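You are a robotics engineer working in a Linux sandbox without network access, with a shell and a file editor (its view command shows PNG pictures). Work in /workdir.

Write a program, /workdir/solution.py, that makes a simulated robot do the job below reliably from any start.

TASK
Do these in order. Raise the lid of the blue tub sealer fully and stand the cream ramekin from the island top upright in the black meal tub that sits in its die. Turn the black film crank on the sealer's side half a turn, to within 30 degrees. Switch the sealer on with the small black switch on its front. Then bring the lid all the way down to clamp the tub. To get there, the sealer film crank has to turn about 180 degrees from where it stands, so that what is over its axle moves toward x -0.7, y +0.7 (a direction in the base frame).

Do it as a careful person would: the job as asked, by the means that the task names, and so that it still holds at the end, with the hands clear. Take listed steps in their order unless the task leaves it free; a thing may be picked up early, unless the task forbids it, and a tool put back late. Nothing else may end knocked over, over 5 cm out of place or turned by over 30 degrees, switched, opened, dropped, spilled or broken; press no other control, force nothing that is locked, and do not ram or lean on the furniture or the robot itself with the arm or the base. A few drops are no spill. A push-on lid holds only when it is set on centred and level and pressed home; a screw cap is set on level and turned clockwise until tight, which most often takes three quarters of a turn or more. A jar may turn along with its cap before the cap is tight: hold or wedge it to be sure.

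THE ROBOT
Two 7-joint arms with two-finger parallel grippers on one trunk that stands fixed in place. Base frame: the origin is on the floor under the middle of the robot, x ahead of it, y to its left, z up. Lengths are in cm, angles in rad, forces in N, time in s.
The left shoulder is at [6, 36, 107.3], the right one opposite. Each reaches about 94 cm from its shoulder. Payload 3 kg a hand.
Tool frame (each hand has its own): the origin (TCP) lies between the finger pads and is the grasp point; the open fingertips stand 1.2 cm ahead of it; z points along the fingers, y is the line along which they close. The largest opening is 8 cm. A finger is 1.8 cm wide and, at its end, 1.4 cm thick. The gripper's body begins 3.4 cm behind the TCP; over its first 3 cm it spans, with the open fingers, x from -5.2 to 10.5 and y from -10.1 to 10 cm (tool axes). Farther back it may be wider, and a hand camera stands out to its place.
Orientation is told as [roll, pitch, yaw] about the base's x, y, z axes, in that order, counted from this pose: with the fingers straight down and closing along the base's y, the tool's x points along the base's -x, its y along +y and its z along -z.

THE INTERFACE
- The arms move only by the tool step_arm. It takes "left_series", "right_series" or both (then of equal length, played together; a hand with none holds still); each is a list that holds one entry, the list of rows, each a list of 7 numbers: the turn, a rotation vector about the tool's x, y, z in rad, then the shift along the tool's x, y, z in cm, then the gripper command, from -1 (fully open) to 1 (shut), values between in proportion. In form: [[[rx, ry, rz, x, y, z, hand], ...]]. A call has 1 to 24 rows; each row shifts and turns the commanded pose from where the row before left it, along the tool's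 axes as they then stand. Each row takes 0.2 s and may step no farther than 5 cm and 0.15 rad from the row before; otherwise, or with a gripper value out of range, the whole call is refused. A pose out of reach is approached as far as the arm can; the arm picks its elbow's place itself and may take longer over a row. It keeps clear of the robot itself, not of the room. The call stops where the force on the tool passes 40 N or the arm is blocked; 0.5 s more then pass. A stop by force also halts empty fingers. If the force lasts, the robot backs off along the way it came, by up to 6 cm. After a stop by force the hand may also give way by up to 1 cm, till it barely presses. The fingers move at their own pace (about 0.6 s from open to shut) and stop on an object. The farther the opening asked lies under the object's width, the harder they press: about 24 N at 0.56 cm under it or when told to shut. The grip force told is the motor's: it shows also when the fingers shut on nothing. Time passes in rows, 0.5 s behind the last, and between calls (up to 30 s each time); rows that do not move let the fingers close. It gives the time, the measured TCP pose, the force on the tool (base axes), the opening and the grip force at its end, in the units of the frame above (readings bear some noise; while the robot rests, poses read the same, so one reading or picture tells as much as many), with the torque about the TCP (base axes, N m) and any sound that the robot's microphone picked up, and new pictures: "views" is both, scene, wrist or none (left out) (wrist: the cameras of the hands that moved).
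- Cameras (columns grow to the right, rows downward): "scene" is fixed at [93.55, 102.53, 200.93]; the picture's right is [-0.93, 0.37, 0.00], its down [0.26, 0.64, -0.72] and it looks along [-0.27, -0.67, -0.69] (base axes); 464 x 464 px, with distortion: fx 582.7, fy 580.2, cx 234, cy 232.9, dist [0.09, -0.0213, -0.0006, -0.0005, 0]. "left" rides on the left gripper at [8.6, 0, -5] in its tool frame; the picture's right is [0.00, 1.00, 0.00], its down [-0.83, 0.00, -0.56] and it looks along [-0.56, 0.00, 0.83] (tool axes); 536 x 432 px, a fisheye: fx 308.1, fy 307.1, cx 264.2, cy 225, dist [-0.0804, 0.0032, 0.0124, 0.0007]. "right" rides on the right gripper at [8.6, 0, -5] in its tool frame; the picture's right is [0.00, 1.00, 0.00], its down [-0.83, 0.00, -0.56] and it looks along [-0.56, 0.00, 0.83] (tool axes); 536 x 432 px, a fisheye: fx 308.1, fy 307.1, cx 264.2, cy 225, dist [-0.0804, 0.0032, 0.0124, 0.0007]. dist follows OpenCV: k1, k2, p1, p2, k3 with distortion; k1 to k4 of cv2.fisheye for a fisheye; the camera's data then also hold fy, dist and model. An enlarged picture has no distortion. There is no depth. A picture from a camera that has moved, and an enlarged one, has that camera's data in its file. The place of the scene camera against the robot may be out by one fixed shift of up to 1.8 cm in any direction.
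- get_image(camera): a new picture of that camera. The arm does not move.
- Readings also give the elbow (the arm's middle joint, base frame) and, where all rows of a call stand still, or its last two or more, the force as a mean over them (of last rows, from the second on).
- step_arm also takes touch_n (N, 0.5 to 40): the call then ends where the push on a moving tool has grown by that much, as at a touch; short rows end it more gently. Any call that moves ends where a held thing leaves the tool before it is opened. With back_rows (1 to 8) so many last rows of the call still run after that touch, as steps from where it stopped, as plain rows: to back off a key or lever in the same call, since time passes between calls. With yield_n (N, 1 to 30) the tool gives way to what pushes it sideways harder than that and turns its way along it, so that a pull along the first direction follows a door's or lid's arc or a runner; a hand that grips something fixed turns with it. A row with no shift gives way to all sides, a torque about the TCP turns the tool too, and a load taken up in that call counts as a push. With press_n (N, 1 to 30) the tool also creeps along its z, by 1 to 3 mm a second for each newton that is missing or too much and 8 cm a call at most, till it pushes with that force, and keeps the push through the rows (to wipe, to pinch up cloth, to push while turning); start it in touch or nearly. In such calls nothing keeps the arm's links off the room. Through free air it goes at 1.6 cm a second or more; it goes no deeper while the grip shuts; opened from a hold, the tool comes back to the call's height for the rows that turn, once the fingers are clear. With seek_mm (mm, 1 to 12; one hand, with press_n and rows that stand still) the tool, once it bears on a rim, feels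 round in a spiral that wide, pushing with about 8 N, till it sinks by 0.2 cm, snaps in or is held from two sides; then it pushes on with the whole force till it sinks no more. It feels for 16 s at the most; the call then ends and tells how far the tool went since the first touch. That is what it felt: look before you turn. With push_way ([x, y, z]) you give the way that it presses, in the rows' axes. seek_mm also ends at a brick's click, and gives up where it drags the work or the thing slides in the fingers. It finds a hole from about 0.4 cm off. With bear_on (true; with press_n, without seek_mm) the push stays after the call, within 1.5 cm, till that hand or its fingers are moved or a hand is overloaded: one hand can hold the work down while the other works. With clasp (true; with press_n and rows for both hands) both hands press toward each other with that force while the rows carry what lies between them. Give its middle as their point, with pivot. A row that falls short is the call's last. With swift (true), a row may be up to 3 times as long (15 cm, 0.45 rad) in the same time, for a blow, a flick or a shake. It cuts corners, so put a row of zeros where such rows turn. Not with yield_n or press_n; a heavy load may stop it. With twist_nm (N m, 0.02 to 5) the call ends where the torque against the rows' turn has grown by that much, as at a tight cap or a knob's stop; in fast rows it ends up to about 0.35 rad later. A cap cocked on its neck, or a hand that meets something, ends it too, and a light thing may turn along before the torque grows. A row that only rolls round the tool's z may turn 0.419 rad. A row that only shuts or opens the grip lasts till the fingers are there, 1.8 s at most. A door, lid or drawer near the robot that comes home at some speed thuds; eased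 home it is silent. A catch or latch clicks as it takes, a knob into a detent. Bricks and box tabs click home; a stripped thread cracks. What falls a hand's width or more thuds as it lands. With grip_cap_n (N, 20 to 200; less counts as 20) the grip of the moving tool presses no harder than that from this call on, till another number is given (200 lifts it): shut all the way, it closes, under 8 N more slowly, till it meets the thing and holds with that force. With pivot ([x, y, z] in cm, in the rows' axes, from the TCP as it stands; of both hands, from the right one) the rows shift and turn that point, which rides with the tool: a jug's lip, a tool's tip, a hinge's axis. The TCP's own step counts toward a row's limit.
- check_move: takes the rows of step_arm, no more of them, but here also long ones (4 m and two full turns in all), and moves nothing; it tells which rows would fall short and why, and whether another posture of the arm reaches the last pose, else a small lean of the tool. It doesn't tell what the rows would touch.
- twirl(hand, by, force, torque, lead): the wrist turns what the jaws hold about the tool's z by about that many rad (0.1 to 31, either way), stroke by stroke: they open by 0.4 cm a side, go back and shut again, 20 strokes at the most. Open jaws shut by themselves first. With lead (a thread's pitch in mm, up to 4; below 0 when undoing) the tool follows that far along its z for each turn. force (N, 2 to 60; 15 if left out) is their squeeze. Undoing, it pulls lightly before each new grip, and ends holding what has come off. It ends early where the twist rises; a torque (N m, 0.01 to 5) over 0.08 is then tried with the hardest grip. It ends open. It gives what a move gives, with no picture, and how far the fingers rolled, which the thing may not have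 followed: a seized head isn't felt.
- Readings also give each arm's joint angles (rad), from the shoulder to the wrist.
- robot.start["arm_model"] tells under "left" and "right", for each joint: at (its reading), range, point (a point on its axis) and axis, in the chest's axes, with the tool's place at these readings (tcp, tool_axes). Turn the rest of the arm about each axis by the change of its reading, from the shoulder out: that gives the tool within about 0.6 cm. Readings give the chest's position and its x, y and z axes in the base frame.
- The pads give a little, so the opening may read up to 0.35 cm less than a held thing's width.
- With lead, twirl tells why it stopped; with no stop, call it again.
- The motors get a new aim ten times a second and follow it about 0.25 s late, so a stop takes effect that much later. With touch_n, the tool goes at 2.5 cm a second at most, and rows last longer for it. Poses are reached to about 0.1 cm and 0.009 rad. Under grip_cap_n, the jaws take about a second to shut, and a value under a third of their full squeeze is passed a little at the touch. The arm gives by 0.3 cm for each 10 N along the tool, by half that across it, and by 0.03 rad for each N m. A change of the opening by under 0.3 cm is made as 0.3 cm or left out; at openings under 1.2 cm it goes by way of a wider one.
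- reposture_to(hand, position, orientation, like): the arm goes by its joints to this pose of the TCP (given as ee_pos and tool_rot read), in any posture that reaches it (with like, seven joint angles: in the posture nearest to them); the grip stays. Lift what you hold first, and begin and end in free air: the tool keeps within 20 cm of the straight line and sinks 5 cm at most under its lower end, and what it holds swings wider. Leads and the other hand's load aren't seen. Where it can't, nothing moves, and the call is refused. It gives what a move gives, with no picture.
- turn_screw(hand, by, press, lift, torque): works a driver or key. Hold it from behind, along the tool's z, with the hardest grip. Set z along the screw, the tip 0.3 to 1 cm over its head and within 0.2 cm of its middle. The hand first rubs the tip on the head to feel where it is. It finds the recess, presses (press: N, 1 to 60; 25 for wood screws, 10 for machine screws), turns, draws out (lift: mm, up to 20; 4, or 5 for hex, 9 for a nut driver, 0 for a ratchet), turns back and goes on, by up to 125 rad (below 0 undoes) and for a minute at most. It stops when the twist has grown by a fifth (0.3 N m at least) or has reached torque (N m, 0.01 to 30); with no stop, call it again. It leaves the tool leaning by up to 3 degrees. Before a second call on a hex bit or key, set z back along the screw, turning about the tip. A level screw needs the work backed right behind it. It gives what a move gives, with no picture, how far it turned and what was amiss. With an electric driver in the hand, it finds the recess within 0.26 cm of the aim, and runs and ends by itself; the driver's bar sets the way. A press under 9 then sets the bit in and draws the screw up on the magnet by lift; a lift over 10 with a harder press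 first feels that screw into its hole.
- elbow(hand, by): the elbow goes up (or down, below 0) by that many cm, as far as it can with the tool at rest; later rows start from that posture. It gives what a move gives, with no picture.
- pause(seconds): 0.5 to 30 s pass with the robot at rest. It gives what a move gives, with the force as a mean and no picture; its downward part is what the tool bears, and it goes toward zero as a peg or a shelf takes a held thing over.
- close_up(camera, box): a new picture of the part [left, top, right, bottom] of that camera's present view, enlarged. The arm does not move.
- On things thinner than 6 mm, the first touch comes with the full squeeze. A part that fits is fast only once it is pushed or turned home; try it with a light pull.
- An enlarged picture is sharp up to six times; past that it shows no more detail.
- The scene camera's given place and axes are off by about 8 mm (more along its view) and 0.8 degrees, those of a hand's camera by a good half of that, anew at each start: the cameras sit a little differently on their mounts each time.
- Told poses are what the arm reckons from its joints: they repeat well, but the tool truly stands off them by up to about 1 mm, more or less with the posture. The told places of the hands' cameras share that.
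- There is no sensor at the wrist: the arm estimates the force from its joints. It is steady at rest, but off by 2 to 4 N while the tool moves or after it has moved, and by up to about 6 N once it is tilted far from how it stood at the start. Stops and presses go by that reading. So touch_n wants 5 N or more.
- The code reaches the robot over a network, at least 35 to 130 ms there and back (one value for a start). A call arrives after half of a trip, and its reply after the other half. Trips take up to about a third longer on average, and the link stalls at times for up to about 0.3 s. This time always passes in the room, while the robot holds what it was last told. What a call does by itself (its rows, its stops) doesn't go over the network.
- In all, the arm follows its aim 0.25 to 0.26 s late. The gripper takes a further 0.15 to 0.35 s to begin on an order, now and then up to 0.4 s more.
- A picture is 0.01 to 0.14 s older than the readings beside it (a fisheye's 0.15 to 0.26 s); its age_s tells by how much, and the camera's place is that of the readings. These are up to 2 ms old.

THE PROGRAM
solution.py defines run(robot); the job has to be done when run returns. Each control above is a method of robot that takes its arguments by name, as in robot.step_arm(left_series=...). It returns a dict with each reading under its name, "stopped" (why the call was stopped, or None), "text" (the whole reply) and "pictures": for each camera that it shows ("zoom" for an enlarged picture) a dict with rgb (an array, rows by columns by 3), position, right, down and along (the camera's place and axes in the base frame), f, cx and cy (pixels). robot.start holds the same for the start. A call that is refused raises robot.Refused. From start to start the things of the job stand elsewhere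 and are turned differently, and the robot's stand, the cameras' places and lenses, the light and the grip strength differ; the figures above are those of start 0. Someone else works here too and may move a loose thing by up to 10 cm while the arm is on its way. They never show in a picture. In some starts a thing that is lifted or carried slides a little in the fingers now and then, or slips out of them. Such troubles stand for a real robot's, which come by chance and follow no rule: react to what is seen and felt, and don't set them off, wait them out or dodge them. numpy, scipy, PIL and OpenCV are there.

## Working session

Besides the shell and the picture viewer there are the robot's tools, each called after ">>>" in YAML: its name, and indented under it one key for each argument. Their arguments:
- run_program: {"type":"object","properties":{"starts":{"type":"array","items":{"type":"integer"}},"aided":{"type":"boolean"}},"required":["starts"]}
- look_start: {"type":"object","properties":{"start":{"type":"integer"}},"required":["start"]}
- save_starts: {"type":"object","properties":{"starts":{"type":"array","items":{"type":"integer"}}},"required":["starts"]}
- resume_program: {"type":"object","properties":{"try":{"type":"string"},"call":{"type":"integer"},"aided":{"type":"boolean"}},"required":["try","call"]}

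Start 0 reads:
t: 0.0
left_ee_pos: [29.85, 28.12, 149.21]
left_tool_rot: [0.0, 0.0, -0.002]
left_ft_force: [0.0, 0.0, 0.0]
left_ft_torque: [0.0, 0.0, 0.0]
left_grip_width: 8.01
left_grip_force: 0.0
left_joint angles: [0.122, -0.504, 0.089, 1.375, 0.056, 2.267, 0.234]
left_elbow: [-2.08, 36.3, 138.9]
right_ee_pos: [33.52, -2.15, 141.52]
right_tool_rot: [0.002, 0.004, 0.001]
right_ft_force: [0.0, 0.0, 0.0]
right_ft_torque: [0.0, 0.0, 0.0]
right_grip_width: 8.01
right_grip_force: 0.1
right_joint angles: [0.768, -0.178, 0.096, 1.353, 0.023, 1.967, 0.871]
right_elbow: [7.2, -33.7, 139.91]
chest position: [0.01, 0.01, 107.28]
chest axes: [[1.0, 0.0, 0.0], [0.0, 1.0, 0.0], [0.0, 0.0, 1.0]]
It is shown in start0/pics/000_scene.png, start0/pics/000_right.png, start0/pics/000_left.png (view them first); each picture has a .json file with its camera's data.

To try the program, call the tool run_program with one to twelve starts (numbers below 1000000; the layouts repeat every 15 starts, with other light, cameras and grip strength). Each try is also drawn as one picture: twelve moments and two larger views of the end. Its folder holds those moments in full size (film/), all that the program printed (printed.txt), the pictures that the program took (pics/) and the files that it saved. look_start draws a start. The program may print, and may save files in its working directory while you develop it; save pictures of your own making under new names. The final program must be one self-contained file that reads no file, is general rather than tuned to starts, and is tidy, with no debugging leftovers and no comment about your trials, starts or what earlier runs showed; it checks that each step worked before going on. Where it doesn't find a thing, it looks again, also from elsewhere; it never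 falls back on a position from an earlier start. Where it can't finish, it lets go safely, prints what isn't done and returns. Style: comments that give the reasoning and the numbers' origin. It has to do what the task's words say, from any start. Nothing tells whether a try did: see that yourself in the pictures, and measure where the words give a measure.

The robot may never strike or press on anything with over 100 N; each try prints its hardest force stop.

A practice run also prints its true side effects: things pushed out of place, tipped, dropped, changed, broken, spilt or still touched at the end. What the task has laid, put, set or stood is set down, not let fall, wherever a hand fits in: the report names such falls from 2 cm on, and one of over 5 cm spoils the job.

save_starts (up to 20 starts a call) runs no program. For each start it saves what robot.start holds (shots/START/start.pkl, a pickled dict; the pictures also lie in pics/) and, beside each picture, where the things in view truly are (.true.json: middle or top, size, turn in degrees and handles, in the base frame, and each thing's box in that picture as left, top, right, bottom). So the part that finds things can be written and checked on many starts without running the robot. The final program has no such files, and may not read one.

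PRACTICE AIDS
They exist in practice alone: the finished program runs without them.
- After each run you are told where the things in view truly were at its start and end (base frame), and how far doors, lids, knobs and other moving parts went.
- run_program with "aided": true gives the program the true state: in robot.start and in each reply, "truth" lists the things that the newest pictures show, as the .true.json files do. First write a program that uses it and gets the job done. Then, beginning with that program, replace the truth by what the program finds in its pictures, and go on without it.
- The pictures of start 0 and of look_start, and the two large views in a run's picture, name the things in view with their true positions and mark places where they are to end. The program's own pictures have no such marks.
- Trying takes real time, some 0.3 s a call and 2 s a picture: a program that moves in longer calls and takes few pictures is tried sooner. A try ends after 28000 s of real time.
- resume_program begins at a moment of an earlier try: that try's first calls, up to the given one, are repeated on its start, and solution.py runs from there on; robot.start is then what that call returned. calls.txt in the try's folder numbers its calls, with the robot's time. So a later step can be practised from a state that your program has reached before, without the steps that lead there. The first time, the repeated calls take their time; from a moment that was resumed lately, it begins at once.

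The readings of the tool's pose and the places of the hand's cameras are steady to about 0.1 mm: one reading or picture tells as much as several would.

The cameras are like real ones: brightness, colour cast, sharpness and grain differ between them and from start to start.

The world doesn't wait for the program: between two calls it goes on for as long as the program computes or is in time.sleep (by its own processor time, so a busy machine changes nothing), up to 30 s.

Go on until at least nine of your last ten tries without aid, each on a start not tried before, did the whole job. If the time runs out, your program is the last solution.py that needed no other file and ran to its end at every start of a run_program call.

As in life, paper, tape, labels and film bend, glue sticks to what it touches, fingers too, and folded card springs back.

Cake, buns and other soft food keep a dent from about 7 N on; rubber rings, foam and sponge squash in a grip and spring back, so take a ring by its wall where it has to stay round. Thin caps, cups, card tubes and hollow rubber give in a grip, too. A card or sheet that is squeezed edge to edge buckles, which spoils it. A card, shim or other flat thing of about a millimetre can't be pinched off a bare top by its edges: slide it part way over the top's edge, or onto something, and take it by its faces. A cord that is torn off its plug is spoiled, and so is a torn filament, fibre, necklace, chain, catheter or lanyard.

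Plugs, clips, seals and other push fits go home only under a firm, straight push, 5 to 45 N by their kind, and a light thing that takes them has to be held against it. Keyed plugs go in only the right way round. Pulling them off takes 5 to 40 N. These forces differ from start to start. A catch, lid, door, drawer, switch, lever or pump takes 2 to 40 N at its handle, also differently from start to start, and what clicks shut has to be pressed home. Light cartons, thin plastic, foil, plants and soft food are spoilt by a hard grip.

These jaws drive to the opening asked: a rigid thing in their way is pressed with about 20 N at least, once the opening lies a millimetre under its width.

```bash
cd /workdir; ls -laR . | head -50; cat start0/pics/*.json; nproc; free -g; python3 -c "import numpy, scipy, cv2, PIL; print(numpy.__version__, scipy.__version__, cv2.__version__, PIL.__version__)"; python3 --version; pip list 2>/dev/null
```

```text
.:
total 16
drwxr-xr-x  4 agent agent 4096 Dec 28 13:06 .
drwxr-xr-x 22 root  root  4096 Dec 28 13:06 ..
drwxr-xr-x  2 agent agent 4096 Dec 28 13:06 pics
drwxr-xr-x  3 agent agent 4096 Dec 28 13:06 start0

./pics:
total 8
drwxr-xr-x 2 agent agent 4096 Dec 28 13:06 .
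drwxr-xr-x 4 agent agent 4096 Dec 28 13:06 ..

./start0:
total 12
drwxr-xr-x 3 agent agent 4096 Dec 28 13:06 .
drwxr-xr-x 4 agent agent 4096 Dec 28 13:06 ..
drwxr-xr-x 2 agent agent 4096 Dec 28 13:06 pics

./start0/pics:
total 1044
drwxr-xr-x 2 agent agent   4096 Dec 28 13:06 .
drwxr-xr-x 3 agent agent   4096 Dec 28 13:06 ..
-rw-r--r-- 1 agent agent    270 Jan  1  1970 000_left.json
-rw-r--r-- 1 agent agent 348258 Jan  1  1970 000_left.png
-rw-r--r-- 1 agent agent    268 Jan  1  1970 000_right.json
-rw-r--r-- 1 agent agent 351361 Jan  1  1970 000_right.png
-rw-r--r-- 1 agent agent    274 Jan  1  1970 000_scene.json
-rw-r--r-- 1 agent agent 341543 Jan  1  1970 000_scene.png
{"position": [21.15, 28.15, 154.19], "right": [0.0027, 1.0, 0.0012], "down": [0.8262, -0.0029, 0.5634], "along": [0.5634, -0.0005, -0.8262], "f": 308.1, "cx": 264.2, "cy": 225.0, "fy": 307.1, "dist": [-0.0804, 0.0032, 0.0124, 0.0007], "model": "fisheye", "age_s": 0.235}{"position": [25.07, -2.1, 146.53], "right": [-0.0007, 1.0, 0.0027], "down": [0.8283, -0.001, 0.5603], "along": [0.5603, 0.0026, -0.8283], "f": 308.1, "cx": 264.2, "cy": 225.0, "fy": 307.1, "dist": [-0.0804, 0.0032, 0.0124, 0.0007], "model": "fisheye", "age_s": 0.235}{"position": [93.55, 102.53, 200.93], "right": [-0.9292, 0.3696, 0.0], "down": [0.2561, 0.6439, -0.7209], "along": [-0.2665, -0.6699, -0.693], "f": 582.7, "cx": 234.0, "cy": 232.9, "fy": 580.2, "dist": [0.09, -0.0213, -0.0006, -0.0005, 0], "model": "radial", "age_s": 0.045}2
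               total        used        free      shared  buff/cache   available
Mem:               3           0           3           0           0           3
Swap:              0           0           0
2.3.5 1.16.1 4.12.0 12.3.0
Python 3.13.15
```

View /workdir/start0/pics/000_scene.png

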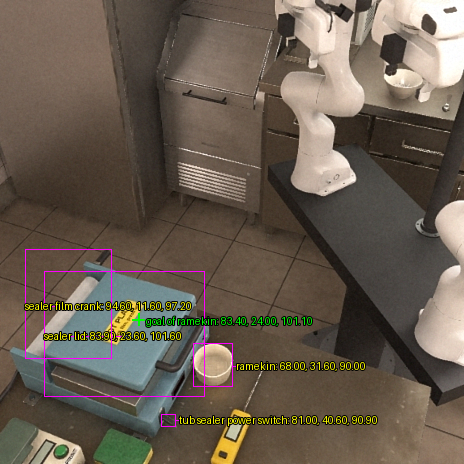

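View /workdir/start0/pics/000_right.png

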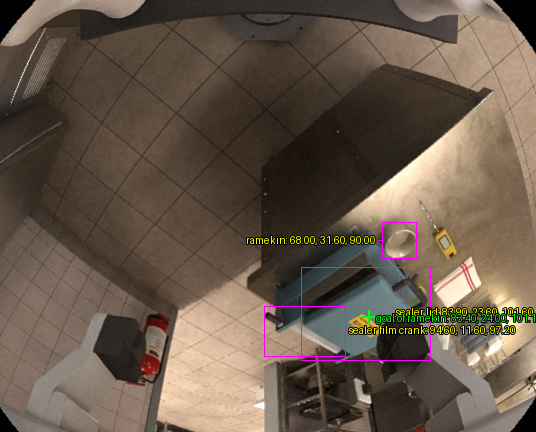

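View /workdir/start0/pics/000_left.png

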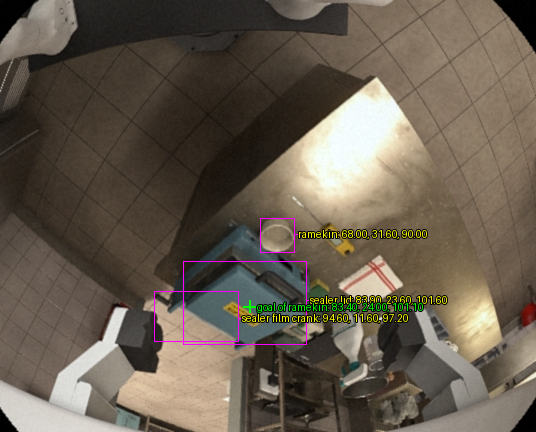

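>>> save_starts:
  starts: [0,1,2,3,4,5,6,7,8,9,10,11,12,13,14]

```text
shots/0: start.pkl, pics/000_scene.true.json, pics/000_right.true.json, pics/000_left.true.json
shots/1: start.pkl, pics/000_scene.true.json, pics/000_right.true.json, pics/000_left.true.json
shots/2: start.pkl, pics/000_scene.true.json, pics/000_right.true.json, pics/000_left.true.json
shots/3: start.pkl, pics/000_scene.true.json, pics/000_right.true.json, pics/000_left.true.json
shots/4: start.pkl, pics/000_scene.true.json, pics/000_right.true.json, pics/000_left.true.json
shots/5: start.pkl, pics/000_scene.true.json, pics/000_right.true.json, pics/000_left.true.json
shots/6: start.pkl, pics/000_scene.true.json, pics/000_right.true.json, pics/000_left.true.json
shots/7: start.pkl, pics/000_scene.true.json, pics/000_right.true.json, pics/000_left.true.json
shots/8: start.pkl, pics/000_scene.true.json, pics/000_right.true.json, pics/000_left.true.json
shots/9: start.pkl, pics/000_scene.true.json, pics/000_right.true.json, pics/000_left.true.json
shots/10: start.pkl, pics/000_scene.true.json, pics/000_right.true.json, pics/000_left.true.json
shots/11: start.pkl, pics/000_scene.true.json, pics/000_right.true.json, pics/000_left.true.json
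shots/12: start.pkl, pics/000_scene.true.json, pics/000_right.true.json, pics/000_left.true.json
shots/13: start.pkl, pics/000_scene.true.json, pics/000_right.true.json, pics/000_left.true.json
shots/14: start.pkl, pics/000_scene.true.json, pics/000_right.true.json, pics/000_left.true.json
```

```bash
cd /workdir; ls -R shots/0; cat shots/0/pics/*.true.json; python3 -c "
import pickle,pprint
d=pickle.load(open('shots/0/start.pkl','rb'))
for k,v in d.items():
    if k=='pictures':
        for c,p in v.items():
            print(c,{a:(b if a!='rgb' else b.shape) for a,b in p.items()})
    else: print(k,':',v)
"
```

```text
shots/0:
pics
start.pkl

shots/0/pics:
000_left.json
000_left.png
000_left.true.json
000_right.json
000_right.png
000_right.true.json
000_scene.json
000_scene.png
000_scene.true.json
{"time_s": 0.0, "things": [{"name": "sealer lid", "centre": [83.9, 23.6, 101.6], "handles": [[73.6, 33.9, 103.1]], "moves": "turns", "axis": [0.71, 0.71, 0.0], "pivot": [92.1, 15.4, 101.5], "now": 3.0, "shut_open": [0.0, 85.0], "box": [183, 261, 306, 344]}, {"name": "ramekin", "centre": [68.0, 31.6, 90.0], "size": [8.6, 8.6, 4.0], "yaw": 170.0, "tilt": 0, "foot_top_z": [88.0, 92.0], "box": [260, 218, 294, 252]}, {"name": "sealer film crank", "centre": [94.6, 11.6, 97.2], "handles": [[83.2, 0.2, 100.4]], "moves": "turns", "axis": [-0.71, -0.71, 0.0], "pivot": [95.2, 12.2, 97.0], "now": -0.0, "shut_open": [0.0, 360.0], "box": [154, 291, 238, 341]}, {"name": "tub sealer power switch", "centre": [81.0, 40.6, 90.9], "handles": [[80.5, 41.1, 90.6]], "moves": "turns", "axis": [0.71, 0.71, 0.0], "pivot": [82.0, 39.6, 91.6], "now": -0.0, "shut_open": [0.0, 50.0]}]}{"time_s": 0.0, "things": [{"name": "sealer lid", "centre": [83.9, 23.6, 101.6], "handles": [[73.6, 33.9, 103.1]], "moves":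 "turns", "axis": [0.71, 0.71, 0.0], "pivot": [92.1, 15.4, 101.5], "now": 3.0, "shut_open": [0.0, 85.0], "box": [301, 267, 430, 360]}, {"name": "ramekin", "centre": [68.0, 31.6, 90.0], "size": [8.6, 8.6, 4.0], "yaw": 170.0, "tilt": 0, "foot_top_z": [88.0, 92.0], "box": [382, 222, 416, 258]}, {"name": "sealer film crank", "centre": [94.6, 11.6, 97.2], "handles": [[83.2, 0.2, 100.4]], "moves": "turns", "axis": [-0.71, -0.71, 0.0], "pivot": [95.2, 12.2, 97.0], "now": -0.0, "shut_open": [0.0, 360.0], "box": [264, 306, 345, 356]}, {"name": "tub sealer power switch", "centre": [81.0, 40.6, 90.9], "handles": [[80.5, 41.1, 90.6]], "moves": "turns", "axis": [0.71, 0.71, 0.0], "pivot": [82.0, 39.6, 91.6], "now": -0.0, "shut_open": [0.0, 50.0]}]}{"time_s": 0.0, "things": [{"name": "sealer lid", "centre": [83.9, 23.6, 101.6], "handles": [[73.6, 33.9, 103.1]], "moves": "turns", "axis": [0.71, 0.71, 0.0], "pivot": [92.1, 15.4, 101.5], "now": 3.0, "shut_open": [0.0, 85.0], "box": [44, 271, 204, 396]}, {"name": "ramekin", "centre": [68.0, 31.6, 90.0], "size": [8.6, 8.6, 4.0], "yaw": 170.0, "tilt": 0, "foot_top_z": [88.0, 92.0], "box": [193, 343, 232, 386]}, {"name": "sealer film crank", "centre": [94.6, 11.6, 97.2], "handles": [[83.2, 0.2, 100.4]], "moves": "turns", "axis": [-0.71, -0.71, 0.0], "pivot": [95.2, 12.2, 97.0], "now": -0.0, "shut_open": [0.0, 360.0], "box": [25, 249, 111, 358]}, {"name": "tub sealer power switch", "centre": [81.0, 40.6, 90.9], "handles": [[80.5, 41.1, 90.6]], "moves": "turns", "axis": [0.71, 0.71, 0.0], "pivot": [82.0, 39.6, 91.6], "now": -0.0, "shut_open": [0.0, 50.0], "box": [161, 414, 175, 426]}]}stopped : None
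text : t: 0.0
left_ee_pos: [29.85, 28.12, 149.21]
left_tool_rot: [0.0, 0.0, -0.002]
left_ft_force: [0.0, 0.0, 0.0]
left_ft_torque: [0.0, 0.0, 0.0]
left_grip_width: 8.01
left_grip_force: 0.0
left_joint angles: [0.122, -0.504, 0.089, 1.375, 0.056, 2.267, 0.234]
left_elbow: [-2.08, 36.3, 138.9]
right_ee_pos: [33.52, -2.15, 141.52]
right_tool_rot: [0.002, 0.004, 0.001]
right_ft_force: [0.0, 0.0, 0.0]
right_ft_torque: [0.0, 0.0, 0.0]
right_grip_width: 8.01
right_grip_force: 0.1
right_joint angles: [0.768, -0.178, 0.096, 1.353, 0.023, 1.967, 0.871]
right_elbow: [7.2, -33.7, 139.91]
chest position: [0.01, 0.01, 107.28]
chest axes: [[1.0, 0.0, 0.0], [0.0, 1.0, 0.0], [0.0, 0.0, 1.0]]
t : 0.0
left_ee_pos : [29.85, 28.12, 149.21]
left_tool_rot : [0.0, 0.0, -0.002]
left_ft_force : [0.0, 0.0, 0.0]
left_ft_torque : [0.0, 0.0, 0.0]
left_grip_width : 8.01
left_grip_force : 0.0
left_joint angles : [0.122, -0.504, 0.089, 1.375, 0.056, 2.267, 0.234]
left_elbow : [-2.08, 36.3, 138.9]
right_ee_pos : [33.52, -2.15, 141.52]
right_tool_rot : [0.002, 0.004, 0.001]
right_ft_force : [0.0, 0.0, 0.0]
right_ft_torque : [0.0, 0.0, 0.0]
right_grip_width : 8.01
right_grip_force : 0.1
right_joint angles : [0.768, -0.178, 0.096, 1.353, 0.023, 1.967, 0.871]
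right_elbow : [7.2, -33.7, 139.91]
chest position : [0.01, 0.01, 107.28]
chest axes : [[1.0, 0.0, 0.0], [0.0, 1.0, 0.0], [0.0, 0.0, 1.0]]
scene {'position': array([ 93.55, 102.53, 200.93]), 'right': array([-0.9292,  0.3696,  0.    ]), 'down': array([ 0.2561,  0.6439, -0.7209]), 'along': array([-0.2665, -0.6699, -0.693 ]), 'f': 582.7, 'cx': 234.0, 'cy': 232.9, 'fy': 580.2, 'dist': array([ 0.09  , -0.0213, -0.0006, -0.0005,  0.    ]), 'model': 'radial', 'age_s': 0.045, 'rgb': (464, 464, 3)}
right {'position': array([ 25.07,  -2.1 , 146.53]), 'right': array([-7.0e-04,  1.0e+00,  2.7e-03]), 'down': array([ 0.8283, -0.001 ,  0.5603]), 'along': array([ 0.5603,  0.0026, -0.8283]), 'f': 308.1, 'cx': 264.2, 'cy': 225.0, 'fy': 307.1, 'dist': array([-0.0804,  0.0032,  0.0124,  0.0007]), 'model': 'fisheye', 'age_s': 0.235, 'rgb': (432, 536, 3)}
left {'position': array([ 21.15,  28.15, 154.19]), 'right': array([0.0027, 1.    , 0.0012]), 'down': array([ 0.8262, -0.0029,  0.5634]), 'along': array([ 5.634e-01, -5.000e-04, -8.262e-01]), 'f': 308.1, 'cx': 264.2, 'cy': 225.0, 'fy': 307.1, 'dist': array([-0.0804,  0.0032,  0.0124,  0.0007]), 'model': 'fisheye', 'age_s': 0.235, 'rgb': (432, 536, 3)}
arm_model : {'left': {'at': [0.12287, -0.50405, 0.08849, 1.37514, 0.0555, 2.26771, 0.23353], 'range': [[-2.86234, 2.86234], [-1.72788, 1.72788], [-2.86234, 2.86234], [0.10472, 3.03687], [-2.86234, 2.86234], [-0.57596, 3.12414], [-3.64774, 2.07694]], 'point': [[6.0, 36.0, 0.0], [6.0, 36.0, 0.0], [-9.14, 37.87, 27.67], [-2.09, 36.26, 31.64], [21.28, 30.17, 62.61], [21.28, 30.17, 62.61], [29.84, 28.11, 51.91]], 'axis': [[0.0, 0.0, -1.0], [0.1225, 0.9925, 0.0], [0.4793, -0.0591, -0.8757], [0.1988, 0.9791, 0.0427], [-0.7453, 0.1793, -0.6421], [0.2338, 0.9723, 0.0001], [-0.0003, 0.0, 1.0]], 'slides': [False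, False, False, False, False, False, False], 'tcp': [29.84, 28.11, 41.91], 'tool_axes': [[-1.0, 0.0024, -0.0003], [0.0024, 1.0, 0.0], [0.0003, 0.0, -1.0]]}, 'right': {'at': [0.76864, -0.1775, 0.09599, 1.35228, 0.02217, 1.96681, 0.87057], 'range': [[-2.86234, 2.86234], [-1.72788, 1.72788], [-2.86234, 2.86234], [0.10472, 3.03687], [-2.86234, 2.86234], [-0.57596, 3.12414], [-3.64774, 2.07694]], 'point': [[6.0, -36.0, 0.0], [6.0, -36.0, 0.0], [1.99, -39.88, 31.1], [7.25, -33.69, 32.55], [27.94, -8.93, 54.95], [27.94, -8.93, 54.95], [33.56, -2.18, 44.24]], 'axis': [[0.0, 0.0, 1.0], [-0.6952, 0.7188, 0.0], [-0.127, -0.1228, 0.9843], [-0.7598, 0.65, -0.0169], [0.595, 0.7055, 0.3849], [-0.7654, 0.6436, 0.0036], [-0.0033, 0.0016, -1.0]], 'slides': [False, False, False, False, False, False, False], 'tcp': [33.53, -2.16, 34.24], 'tool_axes': [[-1.0, -0.0011, 0.0033], [-0.0011, 1.0, 0.0016], [-0.0033, 0.0016, -1.0]]}}
```

```bash
cd /workdir; cat > summ.py <<'E'
import json,pickle,numpy as np,sys
for s in sys.argv[1:]:
    T={}
    for c in ['scene','left','right']:
        for t in json.load(open(f'shots/{s}/pics/000_{c}.true.json'))['things']:
            T.setdefault(t['name'],t)
    d=pickle.load(open(f'shots/{s}/start.pkl','rb'))
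    print('==',s,'L',d['left_ee_pos'],'R',d['right_ee_pos'],'cam',d['pictures']['scene']['position'], d['chest position'])
    for n,t in T.items():
        print('  ',n,{k:v for k,v in t.items() if k not in('name','box','moves')})
E
python3 summ.py $(seq 0 14)
python3 -c "
from PIL import Image
for c in ['scene','left','right']:
    ims=[Image.open(f'shots/{s}/pics/000_{c}.png') for s in range(15)]
    w=max(i.width for i in ims);h=max(i.height for i in ims)
    print([i.size for i in ims])
    M=Image.new('RGB',(w*4,h*4))
    for i,im in enumerate(ims): M.paste(im,(i%4*w,i//4*h))
    M.save(f'pics/m_{c}.png')
"
```

```text
== 0 L [29.85, 28.12, 149.21] R [33.52, -2.15, 141.52] cam [ 93.55 102.53 200.93] [0.01, 0.01, 107.28]
   sealer lid {'centre': [83.9, 23.6, 101.6], 'handles': [[73.6, 33.9, 103.1]], 'axis': [0.71, 0.71, 0.0], 'pivot': [92.1, 15.4, 101.5], 'now': 3.0, 'shut_open': [0.0, 85.0]}
   ramekin {'centre': [68.0, 31.6, 90.0], 'size': [8.6, 8.6, 4.0], 'yaw': 170.0, 'tilt': 0, 'foot_top_z': [88.0, 92.0]}
   sealer film crank {'centre': [94.6, 11.6, 97.2], 'handles': [[83.2, 0.2, 100.4]], 'axis': [-0.71, -0.71, 0.0], 'pivot': [95.2, 12.2, 97.0], 'now': -0.0, 'shut_open': [0.0, 360.0]}
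   tub sealer power switch {'centre': [81.0, 40.6, 90.9], 'handles': [[80.5, 41.1, 90.6]], 'axis': [0.71, 0.71, 0.0], 'pivot': [82.0, 39.6, 91.6], 'now': -0.0, 'shut_open': [0.0, 50.0]}
== 1 L [30.1, 14.97, 149.17] R [40.08, -8.86, 138.03] cam [105.53   9.52 193.01] [0.02, -0.01, 107.31]
   sealer lid {'centre': [71.0, 2.4, 101.6], 'handles': [[71.0, 16.9, 103.1]], 'axis': [1.0, 0.0, 0.0], 'pivot': [71.0, -9.2, 101.5], 'now': 3.0, 'shut_open': [0.0, 85.0]}
   ramekin {'centre': [59.7, 31.3, 90.0], 'size': [8.6, 8.6, 4.0], 'yaw': 3.0, 'tilt': 0, 'foot_top_z': [88.0, 92.0]}
   sealer film crank {'centre': [70.0, -13.7, 97.2], 'handles': [[54.0, -13.7, 100.4]], 'axis': [-1.0, 0.0, 0.0], 'pivot': [71.0, -13.7, 97.0], 'now': -0.0, 'shut_open': [0.0, 360.0]}
   tub sealer power switch {'centre': [81.0, 16.4, 90.9], 'handles': [[81.0, 17.2, 90.6]], 'axis': [1.0, 0.0, 0.0], 'pivot': [81.0, 15.0, 91.6], 'now': -0.0, 'shut_open': [0.0, 50.0]}
== 2 L [36.04, 19.63, 146.07] R [45.19, -17.76, 140.74] cam [114.49  35.78 177.63] [-0.01, -0.01, 107.31]
   sealer lid {'centre': [71.0, 2.4, 101.6], 'handles': [[71.0, 16.9, 103.1]], 'axis': [1.0, 0.0, 0.0], 'pivot': [71.0, -9.2, 101.5], 'now': 3.0, 'shut_open': [0.0, 85.0]}
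   ramekin {'centre': [62.5, 29.4, 90.0], 'size': [8.6, 8.6, 4.0], 'yaw': 58.0, 'tilt': 0, 'foot_top_z': [88.0, 92.0]}
   sealer film crank {'centre': [70.0, -13.7, 97.2], 'handles': [[54.0, -13.7, 100.4]], 'axis': [-1.0, 0.0, 0.0], 'pivot': [71.0, -13.7, 97.0], 'now': -0.0, 'shut_open': [0.0, 360.0]}
   tub sealer power switch {'centre': [81.0, 16.4, 90.9], 'handles': [[81.0, 17.2, 90.6]], 'axis': [1.0, 0.0, 0.0], 'pivot': [81.0, 15.0, 91.6], 'now': -0.0, 'shut_open': [0.0, 50.0]}
== 3 L [40.64, 6.25, 138.07] R [38.49, -29.56, 144.84] cam [126.65 -34.47 168.11] [-0.01, -0.01, 107.32]
   sealer lid {'centre': [71.0, -27.6, 101.6], 'handles': [[71.0, -13.0, 103.1]], 'axis': [1.0, 0.0, 0.0], 'pivot': [71.0, -39.2, 101.5], 'now': 3.0, 'shut_open': [0.0, 85.0]}
   ramekin {'centre': [61.7, 5.9, 90.0], 'size': [8.6, 8.6, 4.0], 'yaw': 90.0, 'tilt': 0, 'foot_top_z': [88.0, 92.0]}
   sealer film crank {'centre': [70.1, -43.7, 97.2], 'handles': [[54.0, -43.7, 100.4]], 'axis': [-1.0, 0.0, 0.0], 'pivot': [71.0, -43.7, 97.0], 'now': -0.0, 'shut_open': [0.0, 360.0]}
   tub sealer power switch {'centre': [81.0, -13.5, 90.9], 'handles': [[81.0, -12.8, 90.6]], 'axis': [1.0, 0.0, 0.0], 'pivot': [81.0, -15.0, 91.6], 'now': -0.0, 'shut_open': [0.0, 50.0]}
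== 4 L [33.29, -4.46, 138.09] R [27.53, -39.97, 145.29] cam [ 95.95 -82.15 171.  ] [0.02, -0.01, 107.28]
   sealer lid {'centre': [30.7, -69.7, 101.6], 'handles': [[41.0, -59.4, 103.1]], 'axis': [0.71, -0.71, 0.0], 'pivot': [22.5, -77.9, 101.5], 'now': 3.0, 'shut_open': [0.0, 85.0]}
   ramekin {'centre': [36.8, -42.3, 90.0], 'size': [8.6, 8.6, 4.0], 'yaw': -135.0, 'tilt': 0, 'foot_top_z': [88.0, 92.0]}
   sealer film crank {'centre': [18.6, -80.4, 97.2], 'handles': [[7.3, -69.1, 100.4]], 'axis': [-0.71, 0.71, 0.0], 'pivot': [19.3, -81.1, 97.0], 'now': -0.0, 'shut_open': [0.0, 360.0]}
   tub sealer power switch {'centre': [47.7, -66.8, 90.9], 'handles': [[48.2, -66.3, 90.6]], 'axis': [0.71, -0.71, 0.0], 'pivot': [46.7, -67.9, 91.6], 'now': -0.0, 'shut_open': [0.0, 50.0]}
== 5 L [44.45, 50.04, 140.08] R [33.42, 3.47, 141.19] cam [109.39  41.53 185.35] [-0.0, -0.0, 107.29]
   sealer lid {'centre': [69.7, 30.7, 101.6], 'handles': [[59.4, 41.0, 103.1]], 'axis': [0.71, 0.71, 0.0], 'pivot': [77.9, 22.5, 101.5], 'now': 3.0, 'shut_open': [0.0, 85.0]}
   ramekin {'centre': [40.0, 48.1, 90.0], 'size': [8.6, 8.6, 4.0], 'yaw': 138.0, 'tilt': 0, 'foot_top_z': [88.0, 92.0]}
   sealer film crank {'centre': [80.4, 18.6, 97.2], 'handles': [[69.1, 7.3, 100.4]], 'axis': [-0.71, -0.71, 0.0], 'pivot': [81.1, 19.3, 97.0], 'now': -0.0, 'shut_open': [0.0, 360.0]}
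   tub sealer power switch {'centre': [66.9, 47.7, 90.9], 'handles': [[66.3, 48.2, 90.6]], 'axis': [0.71, 0.71, 0.0], 'pivot': [67.9, 46.7, 91.6], 'now': -0.0, 'shut_open': [0.0, 50.0]}
== 6 L [35.63, 40.82, 141.69] R [33.28, 4.54, 138.03] cam [104.93  95.26 205.3 ] [0.02, -0.01, 107.29]
   sealer lid {'centre': [69.7, 30.7, 101.6], 'handles': [[59.4, 41.0, 103.1]], 'axis': [0.71, 0.71, 0.0], 'pivot': [77.9, 22.5, 101.5], 'now': 3.0, 'shut_open': [0.0, 85.0]}
   ramekin {'centre': [39.5, 39.9, 90.0], 'size': [8.6, 8.6, 4.0], 'yaw': -3.0, 'tilt': 0, 'foot_top_z': [88.0, 92.0]}
   sealer film crank {'centre': [80.4, 18.6, 97.2], 'handles': [[69.1, 7.3, 100.4]], 'axis': [-0.71, -0.71, 0.0], 'pivot': [81.1, 19.3, 97.0], 'now': -0.0, 'shut_open': [0.0, 360.0]}
   tub sealer power switch {'centre': [66.9, 47.7, 90.9], 'handles': [[66.3, 48.2, 90.6]], 'axis': [0.71, 0.71, 0.0], 'pivot': [67.9, 46.7, 91.6], 'now': -0.0, 'shut_open': [0.0, 50.0]}
== 7 L [32.52, 36.01, 148.09] R [33.18, 5.34, 138.02] cam [ 65.39  90.77 181.68] [-0.0, 0.01, 107.31]
   sealer lid {'centre': [69.7, 37.8, 101.6], 'handles': [[59.4, 48.1, 103.1]], 'axis': [0.71, 0.71, 0.0], 'pivot': [77.9, 29.6, 101.5], 'now': 3.0, 'shut_open': [0.0, 85.0]}
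   ramekin {'centre': [50.5, 56.7, 90.0], 'size': [8.6, 8.6, 4.0], 'yaw': -121.0, 'tilt': 0, 'foot_top_z': [88.0, 92.0]}
   sealer film crank {'centre': [80.4, 25.7, 97.2], 'handles': [[69.1, 14.4, 100.4]], 'axis': [-0.71, -0.71, 0.0], 'pivot': [81.1, 26.4, 97.0], 'now': -0.0, 'shut_open': [0.0, 360.0]}
   tub sealer power switch {'centre': [66.8, 54.8, 90.9], 'handles': [[66.3, 55.3, 90.6]], 'axis': [0.71, 0.71, 0.0], 'pivot': [67.9, 53.8, 91.6], 'now': -0.0, 'shut_open': [0.0, 50.0]}
== 8 L [37.18, 40.19, 142.75] R [40.96, -2.69, 138.02] cam [ 96.76  68.15 184.75] [0.0, -0.0, 107.3]
   sealer lid {'centre': [71.0, 22.4, 101.6], 'handles': [[71.0, 36.9, 103.1]], 'axis': [1.0, 0.0, 0.0], 'pivot': [71.0, 10.8, 101.5], 'now': 3.0, 'shut_open': [0.0, 85.0]}
   ramekin {'centre': [65.6, 48.8, 90.0], 'size': [8.6, 8.6, 4.0], 'yaw': -163.0, 'tilt': 0, 'foot_top_z': [88.0, 92.0]}
   sealer film crank {'centre': [70.1, 6.3, 97.2], 'handles': [[54.0, 6.3, 100.4]], 'axis': [-1.0, 0.0, 0.0], 'pivot': [71.0, 6.3, 97.0], 'now': -0.0, 'shut_open': [0.0, 360.0]}
   tub sealer power switch {'centre': [81.0, 36.4, 90.9], 'handles': [[81.0, 37.2, 90.6]], 'axis': [1.0, 0.0, 0.0], 'pivot': [81.0, 35.0, 91.6], 'now': -0.0, 'shut_open': [0.0, 50.0]}
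== 9 L [44.77, 40.66, 141.23] R [33.53, 1.81, 137.99] cam [ 84.15  74.49 190.4 ] [0.02, 0.02, 107.31]
   sealer lid {'centre': [76.8, 23.6, 101.6], 'handles': [[66.5, 33.9, 103.1]], 'axis': [0.71, 0.71, 0.0], 'pivot': [85.0, 15.4, 101.5], 'now': 3.0, 'shut_open': [0.0, 85.0]}
   ramekin {'centre': [30.3, 48.9, 90.0], 'size': [8.6, 8.6, 4.0], 'yaw': -45.0, 'tilt': 0, 'foot_top_z': [88.0, 92.0]}
   sealer film crank {'centre': [87.5, 11.6, 97.2], 'handles': [[76.2, 0.2, 100.4]], 'axis': [-0.71, -0.71, 0.0], 'pivot': [88.2, 12.2, 97.0], 'now': -0.0, 'shut_open': [0.0, 360.0]}
   tub sealer power switch {'centre': [73.9, 40.6, 90.9], 'handles': [[73.4, 41.1, 90.6]], 'axis': [0.71, 0.71, 0.0], 'pivot': [75.0, 39.6, 91.6], 'now': -0.0, 'shut_open': [0.0, 50.0]}
== 10 L [33.09, 41.28, 145.35] R [33.51, 1.78, 138.05] cam [ 61.86  87.38 181.33] [-0.0, 0.0, 107.3]
   sealer lid {'centre': [66.2, 34.2, 101.6], 'handles': [[55.9, 44.5, 103.1]], 'axis': [0.71, 0.71, 0.0], 'pivot': [74.4, 26.0, 101.5], 'now': 3.0, 'shut_open': [0.0, 85.0]}
   ramekin {'centre': [41.6, 52.8, 90.0], 'size': [8.6, 8.6, 4.0], 'yaw': -138.0, 'tilt': 0, 'foot_top_z': [88.0, 92.0]}
   sealer film crank {'centre': [76.9, 22.2, 97.2], 'handles': [[65.5, 10.8, 100.4]], 'axis': [-0.71, -0.71, 0.0], 'pivot': [77.6, 22.8, 97.0], 'now': -0.0, 'shut_open': [0.0, 360.0]}
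   tub sealer power switch {'centre': [63.3, 51.2, 90.9], 'handles': [[62.8, 51.7, 90.6]], 'axis': [0.71, 0.71, 0.0], 'pivot': [64.3, 50.2, 91.6], 'now': -0.0, 'shut_open': [0.0, 50.0]}
== 11 L [44.48, 31.09, 141.79] R [32.54, -8.39, 146.37] cam [122.97   1.57 175.59] [0.01, 0.02, 107.29]
   sealer lid {'centre': [71.0, 2.4, 101.6], 'handles': [[71.0, 16.9, 103.1]], 'axis': [1.0, 0.0, 0.0], 'pivot': [71.0, -9.2, 101.5], 'now': 3.0, 'shut_open': [0.0, 85.0]}
   ramekin {'centre': [64.3, 34.4, 90.0], 'size': [8.6, 8.6, 4.0], 'yaw': -12.0, 'tilt': 0, 'foot_top_z': [88.0, 92.0]}
   sealer film crank {'centre': [70.0, -13.7, 97.2], 'handles': [[54.0, -13.7, 100.4]], 'axis': [-1.0, 0.0, 0.0], 'pivot': [71.0, -13.7, 97.0], 'now': -0.0, 'shut_open': [0.0, 360.0]}
   tub sealer power switch {'centre': [81.0, 16.4, 90.9], 'handles': [[81.0, 17.2, 90.6]], 'axis': [1.0, 0.0, 0.0], 'pivot': [81.0, 15.0, 91.6], 'now': -0.0, 'shut_open': [0.0, 50.0]}
== 12 L [40.39, 7.31, 138.06] R [31.39, -26.52, 150.13] cam [ 71.84  33.07 190.9 ] [0.01, -0.02, 107.3]
   sealer lid {'centre': [71.0, -22.6, 101.6], 'handles': [[71.0, -8.0, 103.1]], 'axis': [1.0, 0.0, 0.0], 'pivot': [71.0, -34.2, 101.5], 'now': 3.0, 'shut_open': [0.0, 85.0]}
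   ramekin {'centre': [76.2, 9.0, 90.0], 'size': [8.6, 8.6, 4.0], 'yaw': 96.0, 'tilt': 0, 'foot_top_z': [88.0, 92.0]}
   sealer film crank {'centre': [70.1, -38.7, 97.2], 'handles': [[54.0, -38.7, 100.4]], 'axis': [-1.0, 0.0, 0.0], 'pivot': [71.0, -38.7, 97.0], 'now': -0.0, 'shut_open': [0.0, 360.0]}
   tub sealer power switch {'centre': [81.0, -8.5, 90.9], 'handles': [[81.0, -7.8, 90.6]], 'axis': [1.0, 0.0, 0.0], 'pivot': [81.0, -10.0, 91.6], 'now': -0.0, 'shut_open': [0.0, 50.0]}
== 13 L [40.84, 4.33, 138.03] R [43.99, -33.88, 143.19] cam [100.01 -36.83 191.08] [-0.01, 0.01, 107.32]
   sealer lid {'centre': [47.4, -16.0, 101.6], 'handles': [[62.0, -16.0, 103.1]], 'axis': [0.0, -1.0, 0.0], 'pivot': [35.8, -16.0, 101.5], 'now': 3.0, 'shut_open': [0.0, 85.0]}
   ramekin {'centre': [74.0, -0.5, 90.0], 'size': [8.6, 8.6, 4.0], 'yaw': 61.0, 'tilt': 0, 'foot_top_z': [88.0, 92.0]}
   sealer film crank {'centre': [31.3, -15.1, 97.2], 'handles': [[31.3, 1.0, 100.4]], 'axis': [0.0, 1.0, 0.0], 'pivot': [31.3, -16.0, 97.0], 'now': -0.0, 'shut_open': [0.0, 360.0]}
   tub sealer power switch {'centre': [61.5, -26.0, 90.9], 'handles': [[62.2, -26.0, 90.6]], 'axis': [0.0, -1.0, 0.0], 'pivot': [60.0, -26.0, 91.6], 'now': -0.0, 'shut_open': [0.0, 50.0]}
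   spray bottle trigger {'centre': [52.3, -54.5, 110.5], 'handles': [[51.6, -54.5, 110.0]], 'axis': [0.0, -1.0, 0.0], 'pivot': [52.7, -54.5, 112.8], 'now': -0.0, 'shut_open': [0.0, 20.0]}
   label printer plug {'centre': [29.2, -45.0, 107.5], 'size': [3.6, 4.0, 4.3], 'yaw': 90.0, 'tilt': 90, 'foot_top_z': [105.5, 109.5]}
== 14 L [38.78, 29.11, 142.37] R [32.48, -8.56, 144.63] cam [111.69  53.02 179.8 ] [0.01, 0.02, 107.3]
   sealer lid {'centre': [83.9, 16.5, 101.6], 'handles': [[73.6, 26.8, 103.1]], 'axis': [0.71, 0.71, 0.0], 'pivot': [92.1, 8.3, 101.5], 'now': 3.0, 'shut_open': [0.0, 85.0]}
   ramekin {'centre': [65.5, 27.0, 90.0], 'size': [8.6, 8.6, 4.0], 'yaw': -67.0, 'tilt': 0, 'foot_top_z': [88.0, 92.0]}
   sealer film crank {'centre': [94.6, 4.5, 97.2], 'handles': [[83.2, -6.9, 100.4]], 'axis': [-0.71, -0.71, 0.0], 'pivot': [95.2, 5.2, 97.0], 'now': -0.0, 'shut_open': [0.0, 360.0]}
   tub sealer power switch {'centre': [81.0, 33.6, 90.9], 'handles': [[80.5, 34.1, 90.6]], 'axis': [0.71, 0.71, 0.0], 'pivot': [82.0, 32.5, 91.6], 'now': -0.0, 'shut_open': [0.0, 50.0]}
[(464, 464), (464, 464), (464, 464), (464, 464), (464, 464), (464, 464), (464, 464), (464, 464), (464, 464), (464, 464), (464, 464), (464, 464), (464, 464), (464, 464), (464, 464)]
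[(536, 432), (536, 432), (536, 432), (536, 432), (536, 432), (536, 432), (536, 432), (536, 432), (536, 432), (536, 432), (536, 432), (536, 432), (536, 432), (536, 432), (536, 432)]
[(536, 432), (536, 432), (536, 432), (536, 432), (536, 432), (536, 432), (536, 432), (536, 432), (536, 432), (536, 432), (536, 432), (536, 432), (536, 432), (536, 432), (536, 432)]
```

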